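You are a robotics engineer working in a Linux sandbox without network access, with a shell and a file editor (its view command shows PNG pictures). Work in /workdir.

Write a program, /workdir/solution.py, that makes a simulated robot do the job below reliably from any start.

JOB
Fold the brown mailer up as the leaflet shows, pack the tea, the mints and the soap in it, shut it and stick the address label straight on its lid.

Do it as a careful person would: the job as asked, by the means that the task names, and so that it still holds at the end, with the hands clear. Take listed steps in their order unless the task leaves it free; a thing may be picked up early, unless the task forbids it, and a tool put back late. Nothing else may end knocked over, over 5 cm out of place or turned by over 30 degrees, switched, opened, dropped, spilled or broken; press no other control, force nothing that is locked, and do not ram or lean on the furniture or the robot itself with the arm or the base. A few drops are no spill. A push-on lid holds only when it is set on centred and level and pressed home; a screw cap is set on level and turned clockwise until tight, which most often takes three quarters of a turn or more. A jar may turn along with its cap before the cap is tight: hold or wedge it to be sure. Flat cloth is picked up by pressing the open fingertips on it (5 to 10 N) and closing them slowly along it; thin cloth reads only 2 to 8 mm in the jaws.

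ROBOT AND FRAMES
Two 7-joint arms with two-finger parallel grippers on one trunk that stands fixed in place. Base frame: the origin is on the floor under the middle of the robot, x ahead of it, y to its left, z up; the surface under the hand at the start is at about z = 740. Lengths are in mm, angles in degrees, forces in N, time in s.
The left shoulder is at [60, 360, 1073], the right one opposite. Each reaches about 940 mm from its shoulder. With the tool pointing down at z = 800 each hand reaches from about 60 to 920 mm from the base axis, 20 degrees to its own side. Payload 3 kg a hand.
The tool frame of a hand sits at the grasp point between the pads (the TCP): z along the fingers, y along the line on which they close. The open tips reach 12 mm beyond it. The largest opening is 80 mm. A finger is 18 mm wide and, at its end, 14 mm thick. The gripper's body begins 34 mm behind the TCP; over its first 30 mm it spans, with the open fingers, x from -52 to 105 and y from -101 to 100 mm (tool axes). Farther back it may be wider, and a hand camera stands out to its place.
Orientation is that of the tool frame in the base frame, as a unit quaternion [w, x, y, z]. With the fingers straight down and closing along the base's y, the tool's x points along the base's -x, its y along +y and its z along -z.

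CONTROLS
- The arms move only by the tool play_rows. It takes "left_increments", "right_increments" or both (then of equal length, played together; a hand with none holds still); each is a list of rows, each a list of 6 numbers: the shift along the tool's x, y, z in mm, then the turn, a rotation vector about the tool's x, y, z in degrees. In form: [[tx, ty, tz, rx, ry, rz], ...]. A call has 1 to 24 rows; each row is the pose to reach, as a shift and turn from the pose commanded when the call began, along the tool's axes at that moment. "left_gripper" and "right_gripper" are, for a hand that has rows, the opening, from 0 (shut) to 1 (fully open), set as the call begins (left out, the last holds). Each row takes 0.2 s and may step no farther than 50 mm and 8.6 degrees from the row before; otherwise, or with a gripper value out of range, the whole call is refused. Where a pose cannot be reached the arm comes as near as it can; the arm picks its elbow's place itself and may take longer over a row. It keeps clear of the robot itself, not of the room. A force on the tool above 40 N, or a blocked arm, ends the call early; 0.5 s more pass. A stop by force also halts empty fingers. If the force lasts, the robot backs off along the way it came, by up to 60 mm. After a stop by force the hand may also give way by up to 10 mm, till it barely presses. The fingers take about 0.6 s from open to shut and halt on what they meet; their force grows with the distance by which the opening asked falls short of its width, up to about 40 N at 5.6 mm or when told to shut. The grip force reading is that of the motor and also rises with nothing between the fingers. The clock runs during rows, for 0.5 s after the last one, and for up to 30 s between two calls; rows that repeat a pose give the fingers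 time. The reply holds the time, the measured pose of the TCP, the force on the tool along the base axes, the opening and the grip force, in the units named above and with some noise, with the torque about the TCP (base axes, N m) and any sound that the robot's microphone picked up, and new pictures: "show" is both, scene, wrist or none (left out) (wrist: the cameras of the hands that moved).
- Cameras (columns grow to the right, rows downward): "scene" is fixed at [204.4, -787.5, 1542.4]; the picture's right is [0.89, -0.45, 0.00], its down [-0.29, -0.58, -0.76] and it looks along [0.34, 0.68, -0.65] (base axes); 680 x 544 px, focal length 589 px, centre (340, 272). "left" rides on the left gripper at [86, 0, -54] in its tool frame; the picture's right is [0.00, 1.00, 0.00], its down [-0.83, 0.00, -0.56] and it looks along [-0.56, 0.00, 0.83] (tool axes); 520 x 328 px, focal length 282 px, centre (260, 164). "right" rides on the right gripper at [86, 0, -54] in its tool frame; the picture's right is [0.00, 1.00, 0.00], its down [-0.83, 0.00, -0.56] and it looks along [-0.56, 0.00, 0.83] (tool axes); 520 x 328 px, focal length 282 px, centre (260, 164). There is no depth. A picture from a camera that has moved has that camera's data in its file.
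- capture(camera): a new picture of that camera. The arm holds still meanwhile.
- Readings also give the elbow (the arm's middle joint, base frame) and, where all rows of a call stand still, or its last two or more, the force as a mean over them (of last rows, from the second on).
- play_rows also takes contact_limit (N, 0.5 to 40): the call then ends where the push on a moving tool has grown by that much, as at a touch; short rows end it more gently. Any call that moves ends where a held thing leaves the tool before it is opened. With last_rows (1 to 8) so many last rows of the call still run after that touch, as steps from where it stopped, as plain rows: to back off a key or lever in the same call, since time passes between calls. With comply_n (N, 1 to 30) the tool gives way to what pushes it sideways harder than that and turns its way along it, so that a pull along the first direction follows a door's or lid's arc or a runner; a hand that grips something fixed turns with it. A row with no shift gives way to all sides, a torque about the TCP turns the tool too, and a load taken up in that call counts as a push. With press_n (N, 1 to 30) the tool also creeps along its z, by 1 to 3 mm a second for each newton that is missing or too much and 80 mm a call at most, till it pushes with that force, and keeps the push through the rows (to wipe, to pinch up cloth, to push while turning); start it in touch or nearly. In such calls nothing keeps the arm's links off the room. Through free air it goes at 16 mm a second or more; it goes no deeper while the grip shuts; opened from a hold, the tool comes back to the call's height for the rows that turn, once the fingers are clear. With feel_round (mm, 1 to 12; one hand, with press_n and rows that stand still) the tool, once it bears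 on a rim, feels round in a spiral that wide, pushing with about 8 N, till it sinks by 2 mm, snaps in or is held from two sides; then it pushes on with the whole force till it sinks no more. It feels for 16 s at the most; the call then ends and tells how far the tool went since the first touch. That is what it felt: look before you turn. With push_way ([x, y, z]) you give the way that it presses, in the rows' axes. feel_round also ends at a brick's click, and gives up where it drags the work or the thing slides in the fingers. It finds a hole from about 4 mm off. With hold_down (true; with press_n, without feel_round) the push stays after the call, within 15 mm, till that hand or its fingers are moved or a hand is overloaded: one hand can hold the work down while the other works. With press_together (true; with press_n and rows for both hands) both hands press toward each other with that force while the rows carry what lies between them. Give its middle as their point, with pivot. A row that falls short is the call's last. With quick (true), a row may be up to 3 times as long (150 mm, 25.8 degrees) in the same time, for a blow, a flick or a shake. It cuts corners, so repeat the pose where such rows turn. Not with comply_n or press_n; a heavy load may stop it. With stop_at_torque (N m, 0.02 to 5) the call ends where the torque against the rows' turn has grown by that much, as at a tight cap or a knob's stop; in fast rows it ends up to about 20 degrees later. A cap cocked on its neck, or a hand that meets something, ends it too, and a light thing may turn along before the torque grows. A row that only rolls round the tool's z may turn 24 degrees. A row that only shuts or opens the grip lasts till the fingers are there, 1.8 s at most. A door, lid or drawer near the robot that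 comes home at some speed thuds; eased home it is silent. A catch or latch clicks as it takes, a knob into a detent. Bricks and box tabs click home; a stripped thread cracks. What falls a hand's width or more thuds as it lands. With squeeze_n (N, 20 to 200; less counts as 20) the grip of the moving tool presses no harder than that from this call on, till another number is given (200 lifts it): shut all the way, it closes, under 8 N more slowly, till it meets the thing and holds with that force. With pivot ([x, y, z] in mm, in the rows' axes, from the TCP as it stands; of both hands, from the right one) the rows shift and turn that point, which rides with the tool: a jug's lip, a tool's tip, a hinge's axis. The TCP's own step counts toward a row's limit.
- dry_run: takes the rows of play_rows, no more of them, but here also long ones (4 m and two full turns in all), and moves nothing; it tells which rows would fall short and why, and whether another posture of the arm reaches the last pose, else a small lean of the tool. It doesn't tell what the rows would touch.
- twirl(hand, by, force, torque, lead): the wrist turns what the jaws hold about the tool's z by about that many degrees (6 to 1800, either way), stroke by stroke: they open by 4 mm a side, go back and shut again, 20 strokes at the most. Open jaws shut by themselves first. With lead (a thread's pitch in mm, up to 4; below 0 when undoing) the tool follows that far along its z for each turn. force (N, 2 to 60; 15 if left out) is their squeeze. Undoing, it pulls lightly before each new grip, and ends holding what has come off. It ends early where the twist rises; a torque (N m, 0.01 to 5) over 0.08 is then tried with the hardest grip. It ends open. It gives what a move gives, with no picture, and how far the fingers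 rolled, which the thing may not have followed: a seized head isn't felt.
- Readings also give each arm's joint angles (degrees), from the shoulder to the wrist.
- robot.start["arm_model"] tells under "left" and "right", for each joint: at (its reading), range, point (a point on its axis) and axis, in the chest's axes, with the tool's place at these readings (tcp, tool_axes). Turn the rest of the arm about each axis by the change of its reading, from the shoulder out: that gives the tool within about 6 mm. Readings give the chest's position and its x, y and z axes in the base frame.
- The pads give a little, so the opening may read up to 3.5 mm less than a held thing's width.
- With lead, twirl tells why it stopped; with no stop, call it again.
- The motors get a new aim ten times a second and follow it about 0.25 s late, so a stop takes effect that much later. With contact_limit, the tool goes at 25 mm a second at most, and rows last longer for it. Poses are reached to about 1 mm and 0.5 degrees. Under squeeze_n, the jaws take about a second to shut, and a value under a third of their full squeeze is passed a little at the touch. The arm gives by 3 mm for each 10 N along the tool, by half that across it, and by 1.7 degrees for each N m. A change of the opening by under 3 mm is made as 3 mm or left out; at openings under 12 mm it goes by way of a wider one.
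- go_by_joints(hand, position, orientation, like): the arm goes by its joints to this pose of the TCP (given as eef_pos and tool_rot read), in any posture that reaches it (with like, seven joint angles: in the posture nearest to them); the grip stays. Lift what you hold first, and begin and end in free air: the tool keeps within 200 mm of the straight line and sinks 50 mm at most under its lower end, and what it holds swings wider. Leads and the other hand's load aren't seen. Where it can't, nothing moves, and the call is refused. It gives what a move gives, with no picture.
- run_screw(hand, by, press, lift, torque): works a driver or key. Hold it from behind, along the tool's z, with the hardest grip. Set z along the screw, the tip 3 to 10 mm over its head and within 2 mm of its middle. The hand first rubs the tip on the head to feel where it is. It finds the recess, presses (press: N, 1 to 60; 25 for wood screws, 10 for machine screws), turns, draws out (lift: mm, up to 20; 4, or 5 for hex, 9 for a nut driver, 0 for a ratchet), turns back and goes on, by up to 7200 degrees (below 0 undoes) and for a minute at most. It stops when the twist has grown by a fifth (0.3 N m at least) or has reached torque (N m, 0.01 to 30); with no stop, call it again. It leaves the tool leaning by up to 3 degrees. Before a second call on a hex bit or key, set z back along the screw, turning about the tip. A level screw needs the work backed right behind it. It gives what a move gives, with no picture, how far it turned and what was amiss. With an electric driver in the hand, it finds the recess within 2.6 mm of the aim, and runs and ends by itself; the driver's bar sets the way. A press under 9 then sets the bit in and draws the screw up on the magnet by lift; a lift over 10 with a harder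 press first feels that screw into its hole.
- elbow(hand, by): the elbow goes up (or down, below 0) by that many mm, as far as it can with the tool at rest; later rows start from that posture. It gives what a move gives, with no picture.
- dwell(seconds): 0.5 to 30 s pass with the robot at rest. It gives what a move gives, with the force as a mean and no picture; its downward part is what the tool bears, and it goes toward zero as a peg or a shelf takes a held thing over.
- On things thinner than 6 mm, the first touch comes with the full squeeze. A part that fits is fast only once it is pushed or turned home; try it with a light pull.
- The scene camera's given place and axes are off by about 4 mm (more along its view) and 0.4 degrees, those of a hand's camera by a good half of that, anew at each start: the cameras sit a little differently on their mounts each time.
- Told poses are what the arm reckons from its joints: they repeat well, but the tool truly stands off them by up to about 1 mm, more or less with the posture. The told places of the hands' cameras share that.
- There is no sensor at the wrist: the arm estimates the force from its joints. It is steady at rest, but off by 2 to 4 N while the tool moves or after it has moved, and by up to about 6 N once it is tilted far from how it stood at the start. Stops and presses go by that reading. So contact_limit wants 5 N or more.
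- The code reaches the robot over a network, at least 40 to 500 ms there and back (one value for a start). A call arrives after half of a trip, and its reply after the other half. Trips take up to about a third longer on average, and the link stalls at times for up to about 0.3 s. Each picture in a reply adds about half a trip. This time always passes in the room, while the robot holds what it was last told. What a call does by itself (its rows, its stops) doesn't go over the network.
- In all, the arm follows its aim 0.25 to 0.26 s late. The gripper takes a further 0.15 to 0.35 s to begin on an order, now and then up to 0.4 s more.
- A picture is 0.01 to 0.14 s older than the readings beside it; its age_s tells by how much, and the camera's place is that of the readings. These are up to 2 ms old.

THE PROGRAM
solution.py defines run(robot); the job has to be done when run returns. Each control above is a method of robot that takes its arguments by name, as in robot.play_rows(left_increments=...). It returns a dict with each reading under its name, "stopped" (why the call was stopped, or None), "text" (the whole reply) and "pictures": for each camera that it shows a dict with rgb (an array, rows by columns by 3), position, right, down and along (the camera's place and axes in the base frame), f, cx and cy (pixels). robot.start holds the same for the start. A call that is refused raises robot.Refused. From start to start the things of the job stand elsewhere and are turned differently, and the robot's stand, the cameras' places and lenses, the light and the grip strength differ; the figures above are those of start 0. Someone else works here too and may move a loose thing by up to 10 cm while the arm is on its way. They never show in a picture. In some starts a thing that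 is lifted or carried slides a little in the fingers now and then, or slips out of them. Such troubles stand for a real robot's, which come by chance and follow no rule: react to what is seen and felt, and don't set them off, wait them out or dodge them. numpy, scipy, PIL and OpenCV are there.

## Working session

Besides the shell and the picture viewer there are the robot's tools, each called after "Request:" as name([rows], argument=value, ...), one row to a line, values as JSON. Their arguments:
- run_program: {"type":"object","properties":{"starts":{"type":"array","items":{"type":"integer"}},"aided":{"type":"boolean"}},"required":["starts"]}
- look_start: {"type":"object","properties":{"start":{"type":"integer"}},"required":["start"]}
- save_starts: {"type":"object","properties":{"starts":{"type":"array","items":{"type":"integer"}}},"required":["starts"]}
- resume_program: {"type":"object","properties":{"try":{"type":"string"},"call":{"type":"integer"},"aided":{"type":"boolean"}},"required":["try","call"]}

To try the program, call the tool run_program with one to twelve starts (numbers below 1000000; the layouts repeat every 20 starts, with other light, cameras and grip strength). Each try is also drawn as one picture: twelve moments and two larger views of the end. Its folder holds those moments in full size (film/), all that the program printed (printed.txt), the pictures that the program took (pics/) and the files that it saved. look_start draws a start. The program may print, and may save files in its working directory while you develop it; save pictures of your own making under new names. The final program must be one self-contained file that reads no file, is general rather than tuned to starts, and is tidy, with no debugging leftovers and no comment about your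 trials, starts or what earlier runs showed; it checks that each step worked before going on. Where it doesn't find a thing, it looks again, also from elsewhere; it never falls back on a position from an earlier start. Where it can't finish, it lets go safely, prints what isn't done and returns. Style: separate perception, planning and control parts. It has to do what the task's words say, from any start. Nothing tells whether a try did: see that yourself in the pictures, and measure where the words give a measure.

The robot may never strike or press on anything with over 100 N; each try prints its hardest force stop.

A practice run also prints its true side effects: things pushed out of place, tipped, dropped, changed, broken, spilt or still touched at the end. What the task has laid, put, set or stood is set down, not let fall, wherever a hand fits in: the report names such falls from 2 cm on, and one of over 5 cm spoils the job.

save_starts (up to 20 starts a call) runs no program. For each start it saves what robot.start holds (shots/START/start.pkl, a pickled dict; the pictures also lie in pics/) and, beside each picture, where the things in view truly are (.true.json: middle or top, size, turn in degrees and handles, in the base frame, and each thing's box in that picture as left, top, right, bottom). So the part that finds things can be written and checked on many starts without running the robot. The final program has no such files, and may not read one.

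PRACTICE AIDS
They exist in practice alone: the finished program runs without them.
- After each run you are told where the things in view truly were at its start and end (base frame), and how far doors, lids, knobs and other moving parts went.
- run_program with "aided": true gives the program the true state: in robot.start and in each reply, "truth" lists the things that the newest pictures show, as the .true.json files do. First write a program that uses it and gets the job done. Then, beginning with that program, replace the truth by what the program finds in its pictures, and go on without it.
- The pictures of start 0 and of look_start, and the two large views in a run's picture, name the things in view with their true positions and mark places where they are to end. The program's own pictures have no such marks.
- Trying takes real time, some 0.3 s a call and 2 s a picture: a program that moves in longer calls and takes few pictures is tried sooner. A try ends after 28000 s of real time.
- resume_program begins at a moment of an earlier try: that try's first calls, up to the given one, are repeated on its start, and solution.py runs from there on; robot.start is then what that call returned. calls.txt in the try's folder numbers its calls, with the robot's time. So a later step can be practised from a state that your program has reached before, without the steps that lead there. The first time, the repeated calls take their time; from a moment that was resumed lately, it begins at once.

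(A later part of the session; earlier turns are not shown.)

```bash
cd /workdir; cat src/10_geometry.py src/20_things.py
```

```text
"""Folds a mailer, packs three things in it, shuts it and sticks the address label on its lid.

The parts of the file, in order: geometry, models of the things, perception, planning (the arms,
the hands' paths, where to work), control, and the job. Lengths are in mm, angles in degrees and
forces in N. A pose is a 4 x 4 matrix; a place is (x, y, yaw) on the table.
"""
import contextlib
import copy
import itertools
import math
from collections import Counter, namedtuple

import cv2
import numpy as np
from scipy import sparse
from scipy.spatial.transform import Rotation

# ======================================================================================
# Geometry
# ======================================================================================

TABLE = 740.0
HANDS = ('left', 'right')
OTHER = {'left': 'right', 'right': 'left'}
SIDES = (-1, 1)


def vec(*values):
    return np.array(values, float)


def cos_sin(angle):
    return math.cos(math.radians(angle)), math.sin(math.radians(angle))


def wrapped(angle, period=360):
    return (angle + period / 2) % period - period / 2


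def rot_x(angle):
    c, s = cos_sin(angle)
    return np.array([[1, 0, 0], [0, c, -s], [0, s, c]])


def rot_y(angle):
    c, s = cos_sin(angle)
    return np.array([[c, 0, s], [0, 1, 0], [-s, 0, c]])


def rot_z(angle):
    c, s = cos_sin(angle)
    return np.array([[c, -s, 0], [s, c, 0], [0, 0, 1]])


def rot_vec(vector):
    return cv2.Rodrigues(np.radians(np.asarray(vector, float)))[0]


def turn_of(axes):
    return Rotation.from_matrix(axes).as_rotvec(degrees=True)


def pose(point=(0, 0, 0), axes=np.eye(3)):
    matrix = np.eye(4)
    matrix[:3, :3], matrix[:3, 3] = axes, point
    return matrix


def turned_about(point, axes):
    return pose(point - axes @ point, axes)


def frame_of(place):
    return pose((place[0], place[1], TABLE), rot_z(place[2]))


def place_of(frame):
    return vec(frame[0, 3], frame[1, 3], math.degrees(math.atan2(frame[1, 0], frame[0, 0])))


def distance_between(place, other):
    """A degree of yaw counts as 2 mm."""
    return math.hypot(*(place[:2] - other[:2]), 2 * wrapped(place[2] - other[2]))


def moved(frame, points):
    """The points in the parent frame; with a stack of frames, once for each."""
    shift = frame[..., None, :3, 3] if frame.ndim > 2 else frame[:3, 3]
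    return np.asarray(points, float) @ frame[..., :3, :3].swapaxes(-1, -2) + shift


def mirrored(hand_pose, side, end=1):
    return np.diag([side, end, 1.0, 1]) @ hand_pose @ np.diag([1, side * end, 1.0, 1])


def raised(hand_pose, by):
    return pose((0, 0, by)) @ hand_pose


def backed(hand_pose, by):
    return hand_pose @ pose((0, 0, -by))


def spaced(start, poses, step, turn):
    """The poses after start, with more put between them so that no step or turn is longer than given."""
    result = []
    for goal in poses:
        shift, swing = goal[:3, 3] - start[:3, 3], turn_of(start[:3, :3].T @ goal[:3, :3])
        count = max(1, math.ceil(np.linalg.norm(shift) / step), math.ceil(np.linalg.norm(swing) / turn))
        result += [pose(start[:3, 3] + shift * i / count, start[:3, :3] @ rot_vec(swing * i / count))
                   for i in range(1, count + 1)]
        start = goal
    return result


def from_table(table, key):
    """The row of a table at the given value of its first column, without that column."""
    columns = np.array(table, float).T
    return [np.interp(key, columns[0], column) for column in columns[1:]]


def box_distance(points, place, size):
    """Distance of points from a box that stands on the table; below 0 inside it."""
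    local = moved(np.linalg.inv(frame_of(place)), points)
    beyond = np.stack([abs(local[..., 0]) - size[0] / 2, abs(local[..., 1]) - size[1] / 2,
                       local[..., 2] - size[2]], -1)
    return np.linalg.norm(np.maximum(beyond, 0), axis=-1) + np.minimum(beyond.max(-1), 0)
# ======================================================================================
# Models of the things
# ======================================================================================

# A flat slab; all but the first of a thing hang on a parent by a hinge (point, direction).
Part = namedtuple('Part', 'outline low high colour parent hinge', defaults=(None, None))

# The mailer's frame: origin under the middle of the base, x along it, y toward the lid.
CARD = 3.0
MID = CARD / 2
HALF_DEPTH = 61.5
WALL_HEIGHT = 65.1
LID_LENGTH = 119.5
SIDE_HINGE = 103.2
EAR_HINGE, EAR_LENGTH = 99.9, 57.6
WING_HINGE, WING_LENGTH = 92.0, 56.0
LID_HINGE = HALF_DEPTH + WALL_HEIGHT
TUCK_HINGE = LID_HINGE + LID_LENGTH
EARS = [('ear', side, end) for end in SIDES for side in SIDES]

ITEM_SIZES = {'tea': (72, 46, 21), 'mints': (62, 42, 18), 'soap': (70, 48, 21)}
FEEDER_SIZE = (120, 118, 75)
LABEL_SIZE = (62, 85)
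LABEL_AHEAD = 42.0
LEAFLET_HEIGHT, LEAFLET_SLOPE = 270, 0.34

CELL = 5.0
CELLS = np.stack(np.meshgrid(np.arange(0, 1250, CELL), np.arange(-900, 900, CELL), indexing='ij'), -1)


def rectangle(x0, x1, y0, y1):
    return np.array([(x0, y0), (x1, y0), (x1, y1), (x0, y1)], float)


def centred(size, y=0):
    return rectangle(-size[0] / 2, size[0] / 2, y - size[1] / 2, y + size[1] / 2)


def mailer_parts():
    def panel(outline, parent=None, hinge=None):
        return Part(np.array(outline, float), 0, CARD, 'card', parent, hinge)

    def both_halves(half):
        return half + [(-x, y) for x, y in reversed(half)]

    parts = {
        'base': panel(centred((2 * SIDE_HINGE, 2 * HALF_DEPTH))),
        'front': panel(both_halves([(5, -118), (10, -126.7), (100, -126.7), (100, -HALF_DEPTH)]),
                       'base', ((0, -HALF_DEPTH), (-1, 0))),
        'back': panel(rectangle(-100, 100, HALF_DEPTH, LID_HINGE), 'base', ((0, HALF_DEPTH), (1, 0))),
        'lid': panel(rectangle(-WING_HINGE, WING_HINGE, LID_HINGE, TUCK_HINGE), 'back', ((0, LID_HINGE), (1, 0))),
        'tuck': panel(both_halves([(87.3, TUCK_HINGE), (87.3, 285), (82, 298), (68, 304)]),
                      'lid', ((0, TUCK_HINGE), (1, 0))),
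    }
    ear = [(EAR_HINGE, 65), (154, 65), (157.5, 68.5), (157.5, 109), (133, 123), (EAR_HINGE, 125)]
    lining = [(238.3, 21), (241, 23), (241, 42), (238.3, 44), (238.3, 56.3), (175, 59)]
    wing = [(WING_HINGE, 129.5), (100, 129.5), (112, 135), (125, 146), (137, 161), (148, 179), (148, 220),
            (WING_HINGE, 239)]
    for side in SIDES:
        def flap(outline, parent, hinge_x):
            return panel(np.array(outline) * (side, 1), parent, ((side * hinge_x, 0), (0, -side)))

        parts['ear', side, -1] = flap(np.array(ear) * (1, -1), 'front', EAR_HINGE)
        parts['ear', side, 1] = flap(ear, 'back', EAR_HINGE)
        parts['wall', side] = flap(rectangle(SIDE_HINGE, 168.3, -63, 63), 'base', SIDE_HINGE)
        parts['rim', side] = flap(rectangle(168.3, 175, -59.3, 59.3), ('wall', side), 168.3)
        parts['lining', side] = flap(lining + [(x, -y) for x, y in reversed(lining)], ('rim', side), 175)
        parts['wing', side] = flap(wing, 'lid', WING_HINGE)
    return parts


class Thing:
    """Slabs that stand at a place on the table, with the angles of the hinges between them."""

    def __init__(self, parts, place=None):
        self.parts, self.place = parts, place
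        self.angles = {}
        self.lies_on = next(iter(parts))

    @property
    def frame(self):
        return frame_of(self.place)

    def like(self, place=None, angles=(), lies_on=None):
        other = copy.copy(self)
        other.place = self.place if place is None else np.array(place, float)
        other.angles = {**self.angles, **dict(angles)}
        other.lies_on = lies_on or self.lies_on
        return other

    def local_frames(self):
        frames = {}
        for name, part in self.parts.items():
            frames[name] = np.eye(4) if part.parent is None else frames[part.parent]
            if self.angles.get(name):
                point, direction = part.hinge
                frames[name] = frames[name] @ turned_about(vec(*point, MID), rot_vec(vec(*direction, 0) * self.angles[name]))
        level = np.linalg.inv(frames[self.lies_on])
        return {name: level @ frame for name, frame in frames.items()}

    def frames(self):
        frame = self.frame
        return {name: frame @ local for name, local in self.local_frames().items()}

    def outline_points(self, spacing=20):
        """Points along the edges of all slabs, in the thing's own frame."""
        frames = self.local_frames()
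        return np.vstack([moved(frames[name], lifted(along_outline(part.outline, spacing)[0], part.high))
                          for name, part in self.parts.items()])


class Mailer(Thing):
    def angle(self, hinge):
        return self.angles.get(hinge, 0)

    def stands(self, flap):
        return self.angle(flap) > 70

    def locked(self, side):
        return all(self.angle(hinge) == angle for hinge, angle in side_locked(side).items())

    @property
    def shut(self):
        return self.angle('lid') > 86


def side_locked(side):
    return {('wall', side): 90, ('rim', side): 80, ('lining', side): 99.5}


def lifted(points, height):
    return np.c_[points, np.full(len(points), float(height))]


def along_outline(outline, spacing):
    """Points along a polygon, and its direction at each."""
    points, directions = [], []
    for a, b in zip(outline, np.roll(outline, -1, 0)):
        length = np.linalg.norm(b - a)
        count = max(1, round(length / spacing))
        points += [a + (b - a) * (i + 0.5) / count for i in range(count)]
        directions += [(b - a) / length] * count
    return np.array(points), np.array(directions)


def new_item(name):
    """Its slab is the coloured part, within the pale rim."""
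    return Thing({name: Part(centred(vec(*ITEM_SIZES[name]) - 2), 0, ITEM_SIZES[name][2], name)})


def new_feeder():
    top = FEEDER_SIZE[2]
    return Thing({'feeder': Part(centred(FEEDER_SIZE), 0, top, 'dark'),
                  'label': Part(centred(LABEL_SIZE, -LABEL_AHEAD), top, top, 'white')})


def new_label(height):
    return Thing({'label': Part(centred(LABEL_SIZE), height, height, 'white')})


class Room:
    """The table, and what stands on it beside the mailer. The two masks lie over CELLS."""

    def __init__(self, table, leaflet):
        def distances(mask):
            return cv2.distanceTransform(np.pad(mask, 1).astype(np.uint8), cv2.DIST_L2, 5)[1:-1, 1:-1] * CELL

        self.inland_map = distances(table) - distances(~table)
        self.leaflet_map = distances(~leaflet) - distances(leaflet)
        self.feeder, self.items = None, {}

    @staticmethod
    def read(image, points):
        index = ((points[..., :2] - CELLS[0, 0]) / CELL + 0.5).astype(int).clip(0, np.array(image.shape) - 1)
        return image[index[..., 0], index[..., 1]]

    def inland(self, points):
        """How far the points are from the table's edge; below 0 beyond it."""
        return self.read(self.inland_map, points)

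    def clearance(self, points, feeder=True):
        """Distance of the points from the leaflet, the feeder and the robot's stand."""
        height = points[..., 2] - TABLE
        under_slope = points - height[..., None] * vec(LEAFLET_SLOPE, 0, 0)
        distances = [np.maximum(self.read(self.leaflet_map, under_slope), height - LEAFLET_HEIGHT),
                     np.maximum(np.hypot(points[..., 0] - 60, abs(points[..., 1]) - 360) - 85, height - 420),
                     np.maximum(points[..., 0] - 150, height - 10)]
        if feeder and self.feeder:
            distances.append(box_distance(points, self.feeder.place, FEEDER_SIZE))
            distances.append(box_distance(points, place_of(self.feeder.frame @ pose((0, -LABEL_AHEAD, 0))),
                                          (*LABEL_SIZE, FEEDER_SIZE[2])))
        return np.min(distances, 0)

    def items_near(self, points, radii=0):
        """For each item still on the table, its least distance from each set of points."""
        return {name: (box_distance(points, item.place, ITEM_SIZES[name]) - radii).min(-1)
                for name, item in self.items.items()}
```

```bash
cd /workdir; cat src/50_moves.py src/65_acts.py
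```

```text
# ======================================================================================
# Planning: the hands' paths
#
# They are given in the frame of the thing that is worked on, for the mailer's side at +x and
# its end at +y; a Leg mirrors them to the others.
# ======================================================================================

TIP, FINGER_HALF, FINGER_THICK = 12.2, 8.8, 14.2
DOWN = np.diag([-1.0, 1, -1])
MAILER = Mailer(mailer_parts())
SQUARE = 88.0
EAR_SPOT = vec(EAR_HINGE + 46, -HALF_DEPTH - 43, MID)
EAR_PAD = vec(0, 0, 3.6)
SIDE_LEAN, SIDE_OPENING = 66, 45
STRADDLE = 56
LID_TOP = 66.5
LABEL_PLACE = pose((19, 0, 0))
LABEL_LEAN, PICK_LEANS = 55, (55, 45, 35)
# Where the things go in the box: x, the hand's roll, the height of its fingertips.
SLOTS = {'tea': (-49, -12, 17), 'mints': (52, 12, 14), 'soap': (2.5, 0, 26)}
ITEM_LEAN, ITEM_DEPTH, ITEM_HOVER = 12, 13, 110


def facing(direction, lean=0):
    """Fingers down with the camera toward the direction; a lean swings the fingertips that way."""
    return rot_z(direction + 180) @ rot_y(lean) @ DOWN


def hand_at(point, axes, spot=(0, 0, TIP)):
    """The pose that brings a spot of the hand to the point."""
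    return pose(point - axes @ spot, axes)


def pressing(point, direction, lean):
    """The lowest edge of the leaning fingertips on the point."""
    return hand_at(point, facing(direction, lean), (-math.copysign(FINGER_HALF, lean), 0, TIP))


def from_above(hand_pose, height):
    return [raised(hand_pose, height), hand_pose]


def on_its_back(back, front):
    return MAILER.like(angles={**dict.fromkeys(EARS, 90), 'back': back, 'front': front}, lies_on='back').local_frames()


# ---- Ears and wings: the outer pad of the open hand takes the flap over to lie flat, and it springs back to upright.

def at_flap(hinge, y, angle, radius, roll, lift=0):
    c, s = cos_sin(angle)
    point = (hinge + radius * c + MID * s, y, radius * s + MID - MID * c + lift)
    return hand_at(point, rot_y(roll) @ facing(90), (0, 40, TIP))


def at_ear(angle, beyond, roll=2.5, lift=0):
    return at_flap(EAR_HINGE, 92, angle, EAR_LENGTH + beyond, roll, lift)


def at_wing(angle, beyond, roll, lift=0):
    return at_flap(WING_HINGE, 195, angle, WING_LENGTH + beyond, roll, lift)


def ear_lift(beyond, lift):
    """The pad, pressed against the flat ear's edge, takes it up by friction."""
    return [at_ear(angle, beyond, np.interp(angle, (10, 45), (2.5, 30)), lift)
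            for angle in (0, 1, 2, 4, 6, 8, *range(10, 56, 3))]


def flap_over(at, last_roll, last_lift):
    """The finger goes under a flap that stands a little up, takes it over, and lets it come back."""
    over = [at(angle, *from_table([(8, -5, 25, 0), (30, -8, 35, 0), (50, -10, 35, 0), (110, -10, last_roll, 0),
                                   (150, -10 + last_lift, last_roll, 0),
                                   (176, -10 + 1.7 * last_lift, last_roll, last_lift)], angle))
            for angle in (11, 16, 22, *range(30, 173, 8), 176)]
    return [at(7.5, 1, 25), at(7.5, -4, 25)] + over + [at(angle, -10, last_roll) for angle in range(164, 69, -12)]


BASE_HOLD = pressing((-52, -3, CARD), -90, -25)
EAR_START = at_ear(0, 6)
EAR_RELEASE = [at_ear(55, 9, 30), at_ear(40, 9, 30), at_ear(25, 9, 28), at_ear(8, 9, 25)]
EAR_OVER = flap_over(at_ear, 3, 0)
WING_START = at_wing(7.5, 12, 25)
WING_LIFT = [at_wing(7.5, -4, 25)] + [at_wing(angle, *from_table([(8, -5, 30, 8), (25, -7, 30, 26), (45, -10, 30, 26)], angle))
                                      for angle in range(8, 61, 6)]
WING_RELEASE = [at_wing(56, 14, 30, 26), at_wing(35, 14, 30, 20), at_wing(8, 14, 25)]
WING_OVER = flap_over(at_wing, 18, 3)
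RIDGE_HOLD = pressing((-40, HALF_DEPTH + 12, 126.3), -90, -20)
RIDGE_TILT = [turned_about(vec(0, 60, 0), rot_x(angle)) @ RIDGE_HOLD for angle in range(10)]


# ---- Front and back wall: a hand on a front ear swings the base up till the mailer lies on its back.

def ear_pinch(back, front, lean, spot=EAR_SPOT):
    return hand_at(moved(on_its_back(back, front)['ear', 1, -1], spot), facing(-90, lean), EAR_PAD)


def swing(folds, least=(0, 0)):
    """The pinching hand by the sum of the two walls' angles, with walls that already stand at the least angles."""
    table = [(0, 0, 0, 0), (25, 25, 0, -5), (50, 50, 0, -10), (80, 75, 5, -12), (96, 80, 16, -12), (140, 85, 55, 30),
             (2 * SQUARE, SQUARE, SQUARE, 65)]
    return [ear_pinch(*np.maximum(from_table(table, fold), (*least, -90))) for fold in folds]


def swing_held(least):
    return swing([0, *range(1, 16, 2), *range(18, 51, 4), *range(54, 97, 3)], least)


def swing_free(least):
    return [raised(hand_pose, -4) for hand_pose in swing(range(100, 177, 4), least)]


def swing_leave(pinch):
    return [backed(pinch, 60), pose((70, 60, 110)) @ pinch]


BACK_HOLD = pressing((-35, 104, CARD), -90, 45)
BACK_LEAVE = [pose(shift) @ BACK_HOLD for shift in ((0, 10, 15), (-60, 70, 90))]
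ROOF_HOLD = hand_at(moved(on_its_back(SQUARE, SQUARE)['front'], (-25, -HALF_DEPTH - 26.5, 0)),
                    rot_x(180 - 2 * SQUARE) @ facing(180, -20), (FINGER_HALF, 0, TIP))


# ---- Side walls: the inner finger swings the wall round and rolls its lining in; then the jaws squeeze both.

def at_side(out, along, height, lean):
    return hand_at((SIDE_HINGE + out, HALF_DEPTH + along, height), facing(-90, lean),
                   (0, (SIDE_OPENING + FINGER_THICK) / 2, TIP))


def side_fold():
    def swinging(angle, height=96, lean=0):
        c, s = cos_sin(angle)
        off = MID + FINGER_HALF * c + FINGER_THICK / 2 * s
        return at_side(116 * c + off * s, 116 * s - off * c - height * cos_sin(SQUARE)[0], height, lean)

    def rolling(angle):
        c, s = cos_sin(angle)
        radius, off = 52 - angle / 18, MID + FINGER_THICK / 2 * c + 3.7 * s
        return at_side(off * c - (radius + 2) * s, 63 + (5 + off) * s + radius * c, 62, SIDE_LEAN)

    upright = ((84, 96, 10), (86, 96, 30), (88, 96, 50), (89, 90, SIDE_LEAN), (90, 62, SIDE_LEAN))
    return ([swinging(angle) for angle in range(0, 81, 8)] + [swinging(*row) for row in upright]
            + [rolling(angle) for angle in range(0, 91, 9)]
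            + [at_side(3 - SIDE_OPENING - FINGER_THICK / 2, along, 62, SIDE_LEAN) for along in (66, 60, 54, 48, 42, 39)])


def over_side(opening, twist=0, along=39, height=62):
    """The jaws on both sides of a side wall, the outer pad on it."""
    out = MID + 17 * max(0, cos_sin(twist)[1])
    return hand_at((SIDE_HINGE + out, HALF_DEPTH + along, height), rot_z(twist) @ facing(-90, SIDE_LEAN),
                   (0, -opening / 2, TIP))


SIDE_START = at_side(116, -26, 96, 0)
SIDE_FOLD = side_fold()
SIDE_SQUEEZE = [(33, over_side(34)), (23, over_side(24, 4)), (0, over_side(18, 6))]
SIDE_LOCK = [over_side(13, -14), over_side(10), over_side(11, 9)]
WALL_PINCH = over_side(9.7, along=48, height=95)
BACK_CREASE = vec(0, HALF_DEPTH, MID)
UPRIGHT_SHIFT = 110
UPRIGHTING = [raised(WALL_PINCH, 15)] + [
    pose((0, UPRIGHT_SHIFT * angle / 90, lift)) @ turned_about(BACK_CREASE, rot_x(angle)) @ WALL_PINCH
    for angle, lift in [(angle, 25) for angle in range(10, 91, 10)] + [(90, 6)]]
UPRIGHT_PINCH = turned_about(BACK_CREASE, rot_x(90)) @ WALL_PINCH


# ---- Sliding the mailer: (hand's pose, opening) for the ways to hold it; with no opening the hand presses on it.

def holds(mailer):
    frames = mailer.local_frames()
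    locked = [side for side in SIDES if mailer.locked(side)]
    if mailer.shut:
        return [(pressing((0, 0, LID_TOP), direction, -25), None) for direction in (0, 90, 180, 270)]
    if locked and mailer.lies_on == 'base':
        return [(hand_at((side * 100, -38, 50), facing(-90, -20)), 36) for side in locked]
    if locked:
        return [(hand_at((side * 96, 95, 105), facing(direction)), 80) for side in locked for direction in (0, 180)]
    pinches = [(hand_at(moved(frames[ear], EAR_SPOT * (ear[1], -ear[2], 1)), facing(direction), EAR_PAD), 50)
               for ear in EARS if mailer.stands(ear) and frames[ear][1, 1] > 0.98 for direction in (90, -90)]
    return pinches or [(pressing((0, 90, CARD), direction, -25), None) for direction in (0, 90, 180, 270)]


# ---- Packing.

def item_grasp(name):
    return hand_at((0, 0, ITEM_SIZES[name][2] - ITEM_DEPTH), facing(180, -ITEM_LEAN))


def item_way_in(name):
    x, roll, height = SLOTS[name]
    release = hand_at((x, -8, height), rot_y(-roll) @ facing(-90, -ITEM_LEAN))
    return [pose((0, -50, 170)) @ release, backed(release, 70), backed(release, 10), release]


# ---- Shutting: a pinch on the tuck bends it and the lid; then the open hand straddles both and leads the tuck in.

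def on_tuck(lid, tuck, radius, off=0):
    """A point of the tuck, with the lid bent forward from upright and the tuck from the lid."""
    (c, s), (c2, s2) = cos_sin(lid), cos_sin(lid + tuck)
    return vec(0, HALF_DEPTH - LID_LENGTH * s - radius * s2 + off * c2, MID + WALL_HEIGHT + LID_LENGTH * c + radius * c2 + off * s2)


def on_lid(lid, radius, off):
    c, s = cos_sin(lid)
    return vec(0, HALF_DEPTH - radius * s + off * c, MID + WALL_HEIGHT + radius * c + off * s)


def tuck_pinch(lid, tuck, sink):
    return pose(on_tuck(lid, tuck, 50) - (0, 0, sink), rot_x(lid + tuck) @ facing(0))


def straddling(lid, tuck):
    """The front pad on the tuck, the rear finger just over the lid."""
    point = on_tuck(lid, tuck, 41, MID)
    under = 4 - (point - on_lid(lid, 0, 0)) @ vec(0, *cos_sin(lid))
    tilt = max(lid - 90 + math.degrees(math.asin(min(under / STRADDLE, 1))), 0)
    return hand_at(point, rot_x(tilt) @ facing(0), (0, STRADDLE / 2, TIP))


def lid_press(lid, radius, tilt, sink):
    return hand_at(on_lid(lid, radius, MID - sink), rot_x(tilt) @ facing(0), (0, -STRADDLE / 2, TIP))


BACKSTOP = hand_at((0, 63, 60), facing(-90, 72), (FINGER_HALF, 0, TIP))
BACKSTOP_WAY = [pose((0, 40, 120)) @ BACKSTOP, pose((0, 15, 0)) @ BACKSTOP, BACKSTOP]
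TUCK_BEND = ([tuck_pinch(min(6, tuck / 5), tuck, min(3, tuck / 3)) for tuck in range(0, 93, 4)]
             + [tuck_pinch(lid, np.interp(lid, (6, 16, 50), (88, 72, 38)), 3) for lid in range(6, 51, 2)]
             + [tuck_pinch(lid, *from_table([(22, 46, 0), (46, 42, 3)], lid)) for lid in range(46, 21, -4)])
TUCK_IN = [straddling(*row) for row in ((22, 43), (26, 55), (31, 67), (37, 79), (43, 90), (50, 100), (56, 108),
                                        (60, 112), (63, 112), (66, 111))]
LID_DOWN = [lid_press(*row) for row in ((67, 70, 26, 2), (69, 73, 16, 3), (71, 76, 0, 4), (75, 82, -5, 5),
                                        (80, 90, -5, 5), (85, 98, -5, 5), (90, 102, -5, 5))]


# ---- The label: it hangs from its near end, is laid far end first, and is pressed on along its length.

def label_hold(x, y, height, lean=LABEL_LEAN):
    return hand_at((x, y, height), rot_x(lean) @ facing(180))


def label_pick(lean):
    """In the feeder's frame, as the next."""
    return [label_hold(0, y - LABEL_AHEAD, height, lean) for y, height in ((-75, 160), (-60, 80), (-29, 80))]


def label_peel(lean):
    return [label_hold(0, y - LABEL_AHEAD, height, lean) for y, height in ((-26, 90), (-20, 105), (-10, 125), (-10, 200))]


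def label_laying():
    """From the spot under the middle of the label's place, as the rest."""
    return [label_hold(0, -14, 220), label_hold(0, -14, 125)] + [
        label_hold(0, LABEL_SIZE[1] / 2 - math.sqrt((73.2 + over / 30) ** 2 - over ** 2), LID_TOP + over)
        for over in (49, 44, 38, 32, 26, 20)]


def label_press(y):
    return pressing((0, y, LID_TOP), 90, -20)


LABEL_PRESS_WAY = [pose((0, 40, 140)) @ label_press(20), label_press(20)]
ON_BACK_SPOTS = [(-90, HALF_DEPTH), (90, HALF_DEPTH), (0, 150)]
UPRIGHT_SPOTS = [(x, y) for x in (-100, 100) for y in (-90, 60)]
C_SHAPE = MAILER.like(angles={**dict.fromkeys(EARS, 90), 'back': SQUARE, 'front': SQUARE}, lies_on='back')


def ear_acts(*ears):
    work = from_above(EAR_START, 170) + ear_lift(-3, 0) + EAR_RELEASE + EAR_OVER + [raised(EAR_OVER[-1], 100)]
    return [Act(ear, [Leg(from_above(BASE_HOLD, 170), *ear[1:], EITHER), Leg(work, *ear[1:], EITHER)],
                [(ear[1] * 170, ear[2] * 92), (ear[1] * -52, 0)]) for ear in ears]


def side_leg(side):
    return Leg(from_above(SIDE_START, 90) + SIDE_FOLD + SIDE_LOCK + [backed(SIDE_LOCK[-1], 70)], side)


def side_sweep(side):
    return np.array([(side * (SIDE_HINGE + radius * c), HALF_DEPTH + radius * s, CARD)
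                     for radius in (50, 95, 140) for c, s in map(cos_sin, range(-10, 91, 10))])


def swing_acts(least=(0, 0)):
    held, free = swing_held(least), swing_free(least)
    return [Act(side, [Leg(from_above(BACK_HOLD, 110), side, turns=leaning(0, -22)),
                       Leg([raised(held[0], 150)] + held + free, side, shared=0.55),
                       Leg(from_above(ROOF_HOLD, 90), side, turns=EITHER), side_leg(side)],
                ON_BACK_SPOTS, sweep=side_sweep(side)) for side in SIDES]


def side_acts(*sides):
    return [Act(side, [Leg(from_above(RIDGE_HOLD, 90), side, turns=EITHER), side_leg(side)],
                ON_BACK_SPOTS, sweep=side_sweep(side)) for side in sides]


def wing_acts(*sides):
    work = from_above(WING_START, 170) + WING_LIFT + WING_RELEASE + WING_OVER + [raised(WING_OVER[-1], 130)]
    return [Act(side, [Leg(from_above(RIDGE_HOLD, 90) + RIDGE_TILT, side, turns=EITHER), Leg(work, side)],
                ON_BACK_SPOTS + [(0, 195)]) for side in sides]


def upright_acts():
    way = from_above(backed(WALL_PINCH, 45), 110) + [WALL_PINCH] + UPRIGHTING + [backed(UPRIGHTING[-1], 70)]
    return [Act(side, [Leg(way, side)], [(x, UPRIGHT_SHIFT + y) for x in (-100, 100) for y in (-55, 55)]) for side in SIDES]


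def slide_acts(mailer, route):
    moves = np.linalg.inv(mailer.frame) @ np.array([frame_of(place) for place in route])
    sweep = moved(moves, mailer.outline_points(25)).reshape(-1, 3)
    return [Act((list(moves @ hold), opening), [Leg([backed(hold, 110), *moves @ hold, backed(moves[-1] @ hold, 110)], grip=hold)],
                sweep=sweep) for hold, opening in holds(mailer)]


def plan_slide(mailer, goal, room):
    """A plan that slides the mailer as far toward the goal as one hold allows, or None."""
    route = Floor(mailer, room).route(goal)
    for count in sorted({math.ceil(share * len(route)) for share in (1, 0.8, 0.6, 0.45, 0.3, 0.2)} - {1}, reverse=True):
        plan = best_plan(slide_acts(mailer, route[:count]), mailer, mailer.frame, room)
        if plan:
            return plan
    return None


def grasp_acts(name, hands):
    return [Act(name, [Leg(from_above(item_grasp(name), ITEM_HOVER), way, way)], hands=hands) for way in SIDES]


def release_acts(name, hands):
    return [Act(name, [Leg(item_way_in(name))], UPRIGHT_SPOTS, hands)]


def shut_acts():
    work = [raised(TUCK_BEND[0], 60)] + TUCK_BEND + [backed(TUCK_BEND[-1], 45)] + TUCK_IN + LID_DOWN
    return [Act('lid', [Leg(BACKSTOP_WAY), Leg(work + [raised(LID_DOWN[-1], 70)], turns=EITHER)], UPRIGHT_SPOTS)]


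def label_picks(room):
    """A plan for each hand and each way round in which it can take the label."""
    plans = [best_plan([Act(lean, [Leg(label_pick(lean) + label_peel(lean), turns=(flip,), at_feeder=True)], hands=(hand,))],
                       None, room.feeder.frame, room) for hand in HANDS for flip in EITHER for lean in PICK_LEANS]
    plans = sorted(filter(None, plans), key=lambda plan: (plan.merit < GOOD, -plan.act.subject))
    return list({(plan.posts[0].hand, plan.posts[0].after[0, 0]): plan for plan in reversed(plans)}.values())


def label_acts(picks):
    return [Act(pick, [Leg(label_laying(), way, way, (pick.posts[0].after,), origin=LABEL_PLACE),
                       Leg(LABEL_PRESS_WAY, way, way, origin=LABEL_PLACE)],
                UPRIGHT_SPOTS, (pick.posts[0].hand,)) for pick in picks for way in SIDES]
```

```bash
cd /workdir; cat src/70_control.py src/75_bench.py; cat dev/tail.py; cat dv
```

```text
# ======================================================================================
# Control
# ======================================================================================

class Setback(Exception):
    """A step did not go as planned."""


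class Arms:
    """The two arms. aims holds the poses that they were last told."""

    def __init__(self, robot):
        self.robot, self.reply = robot, robot.start
        self.aims = {hand: self.pose(hand) for hand in HANDS}
        self.clicks, self.last_moved = 0, HANDS[0]

    def pose(self, hand):
        w, x, y, z = self.reply[hand + '_tool_rot']
        return pose(self.reply[hand + '_eef_pos'], Rotation.from_quat((x, y, z, w)).as_matrix())

    def joints(self, hand):
        return vec(*self.reply[hand + '_joint angles'])

    def opening(self, hand):
        return self.reply[hand + '_grip_width']

    def give(self, hand):
        """How far the hand is pushed off its aim."""
        return self.pose(hand)[:3, 3] - self.aims[hand][:3, 3]

    def play(self, hand, rows, opening, options):
        """One call of rows; tells why it ended early, if it did."""
        shifts = np.linalg.inv(self.aims[hand]) @ np.array(rows)
        arguments = {hand + '_increments': [[*map(float, shift[:3, 3]), *map(float, turn_of(shift[:3, :3]))] for shift in shifts]}
        if opening is not None:
            arguments[hand + '_gripper'] = min(float(opening) / 80, 1)
        if 'press_n' in options:
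            arguments['push_way'] = [float(-value) for value in self.aims[hand][2, :3]]
        self.reply, self.last_moved = self.robot.play_rows(**arguments, **options), hand
        lines = self.reply['text'].splitlines()
        self.clicks += sum(line.count('click') for line in lines if line.startswith('heard'))
        trouble = self.reply['stopped'] or next((line for line in lines if 'out of reach' in line), None)
        self.aims[hand] = self.pose(hand) if trouble else rows[-1]
        if self.reply['stopped'] and OTHER[hand] in self.reply['stopped']:
            self.aims[OTHER[hand]] = self.pose(OTHER[hand])
        return trouble

    def follow(self, hand, poses, opening=None, step=45, turn=8, carrying=False, **options):
        """Takes the hand through the poses, in rows of at most this step and turn."""
        rows = spaced(self.aims[hand], poses, step, turn)
        for _ in range(len(rows) // 24 + 4):
            batch = rows[:24]
            trouble = self.play(hand, batch, opening, options)
            if trouble and (carrying or 'held thing' not in trouble):
                raise Setback(trouble)
            if trouble:
                reached = np.argmin([np.linalg.norm((row - self.aims[hand]) * (150, 150, 150, 1)) for row in batch])
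                rows = spaced(self.aims[hand], rows[reached:], step, turn)
            else:
                rows = rows[24:]
            if not rows:
                return
        raise Setback('the hand keeps stopping')

    def withdraw(self, hand):
        """Lets go, backs out along the fingers and rises."""
        if self.pose(hand)[2, 3] < TABLE + 230:
            self.follow(hand, [self.aims[hand]] * 3, self.opening(hand) + 12)
            out = backed(self.aims[hand], 60)
            for goal in (out, raised(out, max(TABLE + 230 - out[2, 3], 0))):
                with contextlib.suppress(Setback):
                    self.follow(hand, [goal], step=20)

    def swing_to(self, hand, goal, splits=3):
        """Goes by the joints to a posture, in strokes short enough to keep to the straight way between them."""
        start = self.joints(hand)
        strokes = math.ceil((abs(goal - start) / (70, 70, 70, 70, 110, 110, 220)).max())
        for joints in np.linspace(start, goal, strokes + 1)[1:]:
            target = tool_pose(hand, joints)
            x, y, z, w = map(float, Rotation.from_matrix(target[:3, :3]).as_quat())
            try:
                self.reply = self.robot.go_by_joints(hand=hand, position=target[:3, 3].tolist(), orientation=[w, x, y, z],
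                                                     like=joints.tolist())
            except self.robot.Refused as refusal:
                if not splits:
                    raise Setback(str(refusal)) from None
                self.swing_to(hand, (self.joints(hand) + joints) / 2, splits - 1)
                self.swing_to(hand, joints, splits - 1)
            self.aims[hand] = self.pose(hand)
            if self.reply['stopped']:
                raise Setback(self.reply['stopped'])
class Hand:
    """A hand at a planned leg. It is given poses as the leg was, and takes them where the thing now is."""

    def __init__(self, bench, post, frame=None):
        self.bench, self.arms, self.post, self.name, self.frame = bench, bench.arms, post, post.hand, frame

    @property
    def before(self):
        return (self.bench.mailer.frame if self.frame is None else self.frame) @ self.post.before

    @property
    def aim(self):
        return np.linalg.inv(self.before) @ self.arms.aims[self.name] @ np.linalg.inv(self.post.after)

    @property
    def give(self):
        return self.arms.give(self.name) @ self.before[:3, :3]

    @property
    def opening(self):
        return self.arms.opening(self.name)

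    def arrive(self, hanging=0):
        self.bench.travel(self.name, self.post.joints, hanging)

    def follow(self, poses, opening=None, **options):
        self.arms.follow(self.name, list(self.before @ np.array(poses) @ self.post.after), opening, **options)

    def grip(self, opening, **options):
        self.follow([self.aim] * 4, opening, **options)

    def touch(self, contact, opening=80):
        self.follow([raised(contact, 25), raised(contact, 6)], opening, step=25)
        self.follow([raised(contact, -1)], step=1.5)

    def press(self, force, poses=None, hold=True):
        """Presses down with this force, on the spot or along the poses; with hold, till the hand is moved."""
        self.follow(poses or [self.aim] * 6, step=6, turn=2, press_n=force, hold_down=hold)

    def rise(self, height):
        self.follow([raised(self.aim, height)])


class Bench:
    """What is known of the table, and the means to look at it, get about over it and arrange it."""

    # Where the right hand looks round from; the left one mirrors it.
    LOOKOUTS = [pose((480, -200, 1030), facing(-110)), pose((340, -280, 1150), facing(170)), pose((640, -230, 1100), facing(-10))]

    def __init__(self, robot):
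        self.arms, self.eyes = Arms(robot), Eyes(robot)
        self.room = Room(CELLS[..., 0] >= 0, CELLS[..., 0] < 0)
        self.mailer = MAILER
        self.shapes, self.unsure = [], []

    # ---- Getting about.

    def travel(self, hand, joints, hanging=0):
        points = np.zeros((0, 3)) if self.mailer.place is None else moved(self.mailer.frame, self.mailer.outline_points(30))
        way = way_between(hand, self.arms.joints(hand), joints, self.arms.joints(OTHER[hand]), self.room, points, hanging)
        if way is None:
            raise Setback(f'no clear way for the {hand} arm')
        for posture in way:
            self.arms.swing_to(hand, posture)

    def park(self, *hands):
        for hand in hands or (self.arms.last_moved, OTHER[self.arms.last_moved]):
            if abs(self.arms.joints(hand) - PARKED).max() > 8:
                self.travel(hand, PARKED)

    def stand_back(self):
        hands = self.arms.last_moved, OTHER[self.arms.last_moved]
        for hand in hands:
            self.arms.withdraw(hand)
        for hand in hands * 2:
            with contextlib.suppress(Setback):
                self.park(hand)

    # ---- Looking.

    def views(self, *hands):
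        return [self.eyes.view(hand).confine(self.room) for hand in hands or HANDS]

    def views_all_round(self):
        views = []
        self.park()
        for hand in HANDS:
            for lookout in self.LOOKOUTS:
                postures = postures_at(lookout[None], 10)[1]
                self.travel(hand, postures[abs(postures - PARKED)[:, :6].max(1).argmin()])
                views += self.views(hand)
            self.park(hand)
            views += self.views(hand)
        return views

    def survey(self):
        """Reads the room, finds the things and corrects the cameras' mounts by the flat mailer's edges."""
        views = self.views_all_round()
        self.room = read_room(views)
        views = [view.confine(self.room) for view in views]
        fit = search(MAILER, views, 'card', self.room)
        fit = fit and fit_edges(fit.thing, views, 'card', calibrate=True)
        if not trusted(fit):
            raise Setback('the mailer is not to be seen')
        self.mailer = fit.thing
        self.room.items = {name: refound(new_item(name), views, name, self.room) for name in ITEM_SIZES}
        self.room.feeder = refound(new_feeder(), views, 'white', self.room)
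        if not all([self.room.feeder, *self.room.items.values()]):
            self.room.items, self.mailer = {}, MAILER
            raise Setback('not all of the things are to be seen')

    def expect(self, *hinges, shapes=()):
        """Names the hinges that the next look has to measure, and other shapes that the mailer may have by then."""
        self.unsure, self.shapes = list(hinges), list(shapes)

    def look(self):
        self.park()
        for look in (self.views, self.views_all_round):
            views = look()
            mailer = read_mailer([self.mailer, *self.shapes], views, self.room, self.unsure)
            if mailer:
                break
        else:
            raise Setback('the mailer is not to be made out')
        self.mailer = mailer
        self.expect()
        self.follow_things(views)
        return views

    def follow_things(self, views):
        room = self.room
        room.items = {name: refound(item, views, name, room) or item for name, item in room.items.items()}
        room.feeder = room.feeder and (refound(room.feeder, views, 'white', room) or room.feeder)

    def confirm(self, hand):
        """Makes sure, with this hand's camera, that the mailer is still where it was seen."""
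        fit = fit_edges(self.mailer, self.views(hand), 'card')
        if fit.share < 0.6 or distance_between(fit.thing.place, self.mailer.place) > 8:
            raise Setback('the mailer has moved')

    # ---- Arranging.

    def prepare(self, *stages):
        """Makes the first of the stages (acts, shape) possible, if need be by sliding the mailer to a place that
        also suits the later ones. Gives what the chosen act works on, and its hands.
        """
        goal = None
        for _ in range(8):
            plan = best_plan(*stages[0], self.mailer.frame, self.room)
            if goal is None and not (plan and plan.merit > GOOD):
                goal = Floor(self.mailer, self.room).best_for(stages, self.room)
            slide = None
            if goal is not None and distance_between(goal, self.mailer.place) > (20 if plan else 4):
                slide = plan_slide(self.mailer, goal, self.room)
            if not (slide or plan):
                break
            if self.make_room(slide or plan):
                continue
            if not slide:
                return plan.act.subject, *[Hand(self, post) for post in plan.posts]
            self.slide(slide)
        raise Setback('no place found at which the arms can do the next step')

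    def slide(self, plan):
        (path, opening), hand = plan.act.subject, Hand(self, plan.posts[0], self.mailer.frame)
        hand.arrive()
        self.confirm(OTHER[hand.name])
        if opening is None:
            hand.touch(path[0])
            hand.press(10, path, hold=False)
        else:
            hand.follow([backed(path[0], 45), path[0]], opening, step=20)
            hand.grip(0, squeeze_n=20)
            hand.follow(path, step=12, turn=3, carrying=True)
            hand.grip(opening, squeeze_n=200)
        self.mailer = self.mailer.like(place_of(self.mailer.frame @ path[-1] @ np.linalg.inv(path[0])))
        hand.follow([backed(path[-1], 110)], step=25)
        self.expect(*[ear for ear in EARS if self.mailer.stands(ear) and not self.mailer.angle(('wall', ear[1]))])
        self.look()

    def make_room(self, plan):
        """Moves an item that is in the way of the plan, if there is one."""
        points, radii = points_passed(plan, self.mailer.frame)
        name = next((name for name, gap in self.room.items_near(points, radii).items() if gap < 12), None)
        if name is None:
            return False
        taken = np.vstack([points, moved(self.mailer.frame, self.mailer.outline_points())])
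        frames = dict(enumerate(map(frame_of, free_places(name, taken, self.room))))
        hand = self.pick(name, HANDS)
        plans = best_plans(grasp_acts(name, (hand.name,)), None, frames, self.room)
        spot = min(plans, key=lambda key: (plans[key].merit < GOOD, key), default=None)
        if spot is not None:
            hand = Hand(self, plans[spot].posts[0], frames[spot])
            hand.arrive(hanging=45)
        self.put(hand, name, [raised(item_grasp(name), 10), item_grasp(name)])
        hand.rise(ITEM_HOVER)
        self.room.items[name] = new_item(name).like(place_of(hand.frame))
        self.look()
        return True

    def pick(self, name, hands):
        """Takes an item off the table; gives the hand that holds it."""
        grasp, width = item_grasp(name), ITEM_SIZES[name][1]
        for _ in range(4):
            item = self.room.items[name]
            plan = best_plan(grasp_acts(name, hands), None, item.frame, self.room)
            if not plan:
                raise Setback(f'the {name} is out of reach')
            hand = Hand(self, plan.posts[0], item.frame)
            self.park(OTHER[hand.name])
            hand.arrive()
            hand.follow([raised(grasp, ITEM_HOVER)], width + 22)
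            seen = refound(item, self.views(hand.name), name, self.room)
            if seen and distance_between(seen.place, item.place) < 8:
                break
            self.room.items[name] = seen or refound(item, self.views_all_round(), name, self.room) or item
        else:
            raise Setback(f'the {name} is not to be found')
        hand.frame = seen.frame
        hand.follow([raised(grasp, 30)], step=30)
        hand.follow([grasp], step=6)
        hand.grip(0, squeeze_n=20)
        if abs(hand.opening - width) > 5:
            raise Setback(f'the {name} is not in the jaws')
        hand.follow([raised(grasp, ITEM_HOVER)], step=25, carrying=True)
        return hand

    def put(self, hand, name, way):
        """Sets the held item down at the end of the way, or where it touches just before."""
        hand.follow(way[:-1], step=25, carrying=True)
        if hand.opening < ITEM_SIZES[name][1] - 5:
            raise Setback(f'the {name} has slipped out')
        with contextlib.suppress(Setback):
            hand.follow(way[-1:], step=2, contact_limit=6)
        hand.grip(ITEM_SIZES[name][1] + 7, squeeze_n=200)
# ---- development wrapper (not part of the final program)
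import pickle,base64,zlib,time,traceback,builtins
STATE=None; STOP=None
_log=open('log.txt','w')
def log(*a): _log.write(' '.join(str(x) for x in a)+'\n'); _log.flush()
def print(*a): log('PRINT',*a); builtins.print(*a)
np.set_printoptions(precision=1,suppress=True,linewidth=200)
TN={'front':'front wall','back':'back wall','lid':'lid','tuck':'tuck flap'}
for _s,_n in((1,'right'),(-1,'left')):
    TN.update({('ear',_s,-1):_n+' front ear',('ear',_s,1):_n+' back ear',('wall',_s):_n+' outer wall',('rim',_s):_n+' wall top',('lining',_s):_n+' inner wall',('wing',_s):_n+' lid wing'})
class Logged:
    def __init__(s,robot,n=0):
        s.r=robot; s.start=robot.start; s.Refused=robot.Refused; s.n=n; s.T={}; s.take(s.start); s.t=0
    def take(s,r):
        t=r.get('truth') or []
        t=t['things'] if isinstance(t,dict) else t
        for x in t: s.T[x['name'].replace('brown mailer ','')]=dict(x,n=getattr(s,'n',0))
    def __getattr__(s,name):
        def call(**kw):
            try: r=getattr(s.r,name)(**kw)
            except s.Refused as e: s.n+=1; log('   #%d REFUSED'%s.n,name,str(e)[:200]); raise
            s.n+=1; s.take(r); s.t=r.get('time',s.t)
            ex=[l for l in r.get('text','').split('\n') if l and not l.startswith(('time','left_','right_','chest','left joints','right joints','stops so far'))]
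            if ex and name!='capture': log('   #%d'%s.n,name,' / '.join(ex)[:150])
            if name=='capture':
                c=kw['camera']; p=dict(r['pictures'][c]); p.pop('rgb')
                with open('caps.pkl','ab') as o: pickle.dump((s.n,c,p,r.get('truth')),o)
            else:
                h=kw.get('hand') or ('left' if 'left_increments' in kw else 'right')
                with open('moves.txt','a') as o: o.write(f"{s.n} {name[:4]} {h[0]} rows={len(kw.get(h+'_increments',[]))} p={r[h+'_eef_pos']} F={r[h+'_wrist_force']} w={r[h+'_grip_width']} g={r[h+'_grip_force']} oF={r[OTHER[h]+'_wrist_force']} q={[round(x) for x in r[h+'_joint angles']]}\n")
            return r
        return call
def thing_data(t): return t and (t.place,t.angles,t.lies_on)
def thing_from(base,d): return d and base.like(*d) if d and d[0] is not None else base
def save_state(b,n):
    r=b.room; rep={k:v for k,v in b.arms.reply.items() if k not in('pictures','truth')}
    d=dict(n=n,mailer=thing_data(b.mailer),table=np.packbits(r.inland_map>0),leaflet=np.packbits(r.leaflet_map<0),items={k:thing_data(v) for k,v in r.items.items()},feeder=thing_data(r.feeder),mounts=b.eyes.mounts,reply=rep,aims=b.arms.aims,unsure=b.unsure,
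           extra={k:v for k,v in vars(b).items() if isinstance(v,(bool,int,float,str,set))})
    with open('states.pkl','ab') as o: pickle.dump(d,o)
def load_state(d,robot):
    if robot is not None: robot.start=d['reply']
    b=Bench(robot or type('R',(),{'start':d['reply']})); un=lambda k:np.unpackbits(d[k])[:CELLS[...,0].size].reshape(CELLS.shape[:2])>0
    b.room=Room(un('table'),un('leaflet')); b.room.items={k:thing_from(new_item(k),v) for k,v in d['items'].items()}; b.room.feeder=d['feeder'] and thing_from(new_feeder(),d['feeder'])
    b.mailer=thing_from(MAILER,d['mailer']); b.eyes.mounts.update(d['mounts']); b.arms.aims=d['aims']; b.unsure=d['unsure']; vars(b).update(d['extra']); return b
def compare(r,m,tag,keys=None):
    T={k:t for k,t in r.T.items() if t['n']>=r.n-1}; t=T.get('brown mailer'); err=''
    if t: err='err %s yaw %.1f'%(moved(m.frames()['base'],(0,0,MID))-t['centre'],wrapped(m.place[2]-t['yaw']))
    ab=lambda k:''.join(w[0] for w in TN[k].split())
    A=' '.join('%s=%.0f/%s'%(ab(k),m.angle(k),T[TN[k]].get('now') if TN[k] in T else '?') for k in TN if k in(keys or ()) or (TN[k] in T and abs(T[TN[k]].get('now',0)-m.angle(k))>4))
    log('  #%d %s'%(r.n,tag),m.place,m.lies_on,err,A)
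def run(robot):
    d=STATE and pickle.loads(zlib.decompress(base64.b64decode(STATE))); r=Logged(robot,d['n'] if d else 0)
    b=load_state(d,r) if d else Bench(r); G=globals(); t0=time.time()
    def wrap(owner,name,after=None,before=None):
        f=owner[name] if isinstance(owner,dict) else getattr(owner,name)
        def g(*a,**k):
            if before: before(*a,**k)
            x=f(*a,**k)
            if after: after(x,*a,**k)
            return x
        g.__name__=name
        owner.__setitem__(name,g) if isinstance(owner,dict) else setattr(owner,name,g)
    class Stop(BaseException): pass
    for name in('fold_ear','raise_walls','lock_second_side','fold_wing','set_upright','pack_item','shut_lid','stick_label'):
        def enter(b,name=name):
            save_state(b,r.n); log('== %s #%d t=%.0f real=%.0f'%(name,r.n,r.t,time.time()-t0))
            if name==STOP: raise Stop
        wrap(G,name,before=enter)
    wrap(Bench,'survey',lambda x,b:compare(r,b.mailer,'survey'))
    wrap(G,'read_mailer',lambda m,shapes,views,room,hinges:compare(r,m,'look',hinges) if m else log('  #%d look FAILED'%r.n))
    wrap(G,'square_walls',lambda x,b,*a:compare(r,b.mailer,'square',('back','front')))
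    wrap(Bench,'prepare',lambda x,b,*a:log('  plan',x[0] if not isinstance(x[0],Plan) else x[0].act.subject,[h.name for h in x[1:]],b.mailer.place))
    wrap(Bench,'slide',before=lambda b,p:log('  slide #%d'%r.n,p.posts[0].hand,'merit %.0f'%p.merit,b.mailer.place,'->',place_of(b.mailer.frame@p.act.subject[0][-1]@np.linalg.inv(p.act.subject[0][0]))))
    wrap(Bench,'pick',lambda h,b,n,hs:log('  picked #%d'%r.n,n,h.name,place_of(h.frame),r.T.get(n,{}).get('centre'),r.T.get(n,{}).get('yaw'),h.opening))
    try: (G.get('experiment') or do_job)(b)
    except Stop: pass
    except Exception: log(traceback.format_exc())
    log('END #%d t=%.0f real=%.0f'%(r.n,r.t,time.time()-t0))
    if r.T:
        for h in HANDS: r.capture(camera=h)
        for k in('brown mailer','inside','lid','tuck flap','address label',*ITEM_SIZES):
            t=r.T.get(k)
            if t and t['n']>=r.n-1: log('   ',k,*[t[x] for x in('centre','yaw','tilt','now','foot_top_z') if x in t])
#!/usr/bin/env python
# dv [RUN CALL] [stop=STEP] [x=FILE]: builds solution.py with the dev tail
import sys,glob,pickle,zlib,base64,os
os.chdir('/workdir'); a=[x for x in sys.argv[1:] if '=' not in x]; o=dict(x.split('=') for x in sys.argv[1:] if '=' in x)
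tail=open('dev/tail.py').read()
if a:
    f=open(glob.glob(f'runs/{a[0]}*')[0]+'/states.pkl','rb')
    while (d:=pickle.load(f))['n']!=int(a[1]): pass
    tail=tail.replace('STATE=None','STATE=%r'%base64.b64encode(zlib.compress(pickle.dumps(d))).decode())
if 'stop' in o: tail=tail.replace('STOP=None','STOP=%r'%o['stop'])
open('solution.py','w').write('\n\n'.join([open(f).read() for f in sorted(glob.glob('src/*.py'))]+[tail]+([open(o['x']).read()] if 'x' in o else [])))
```

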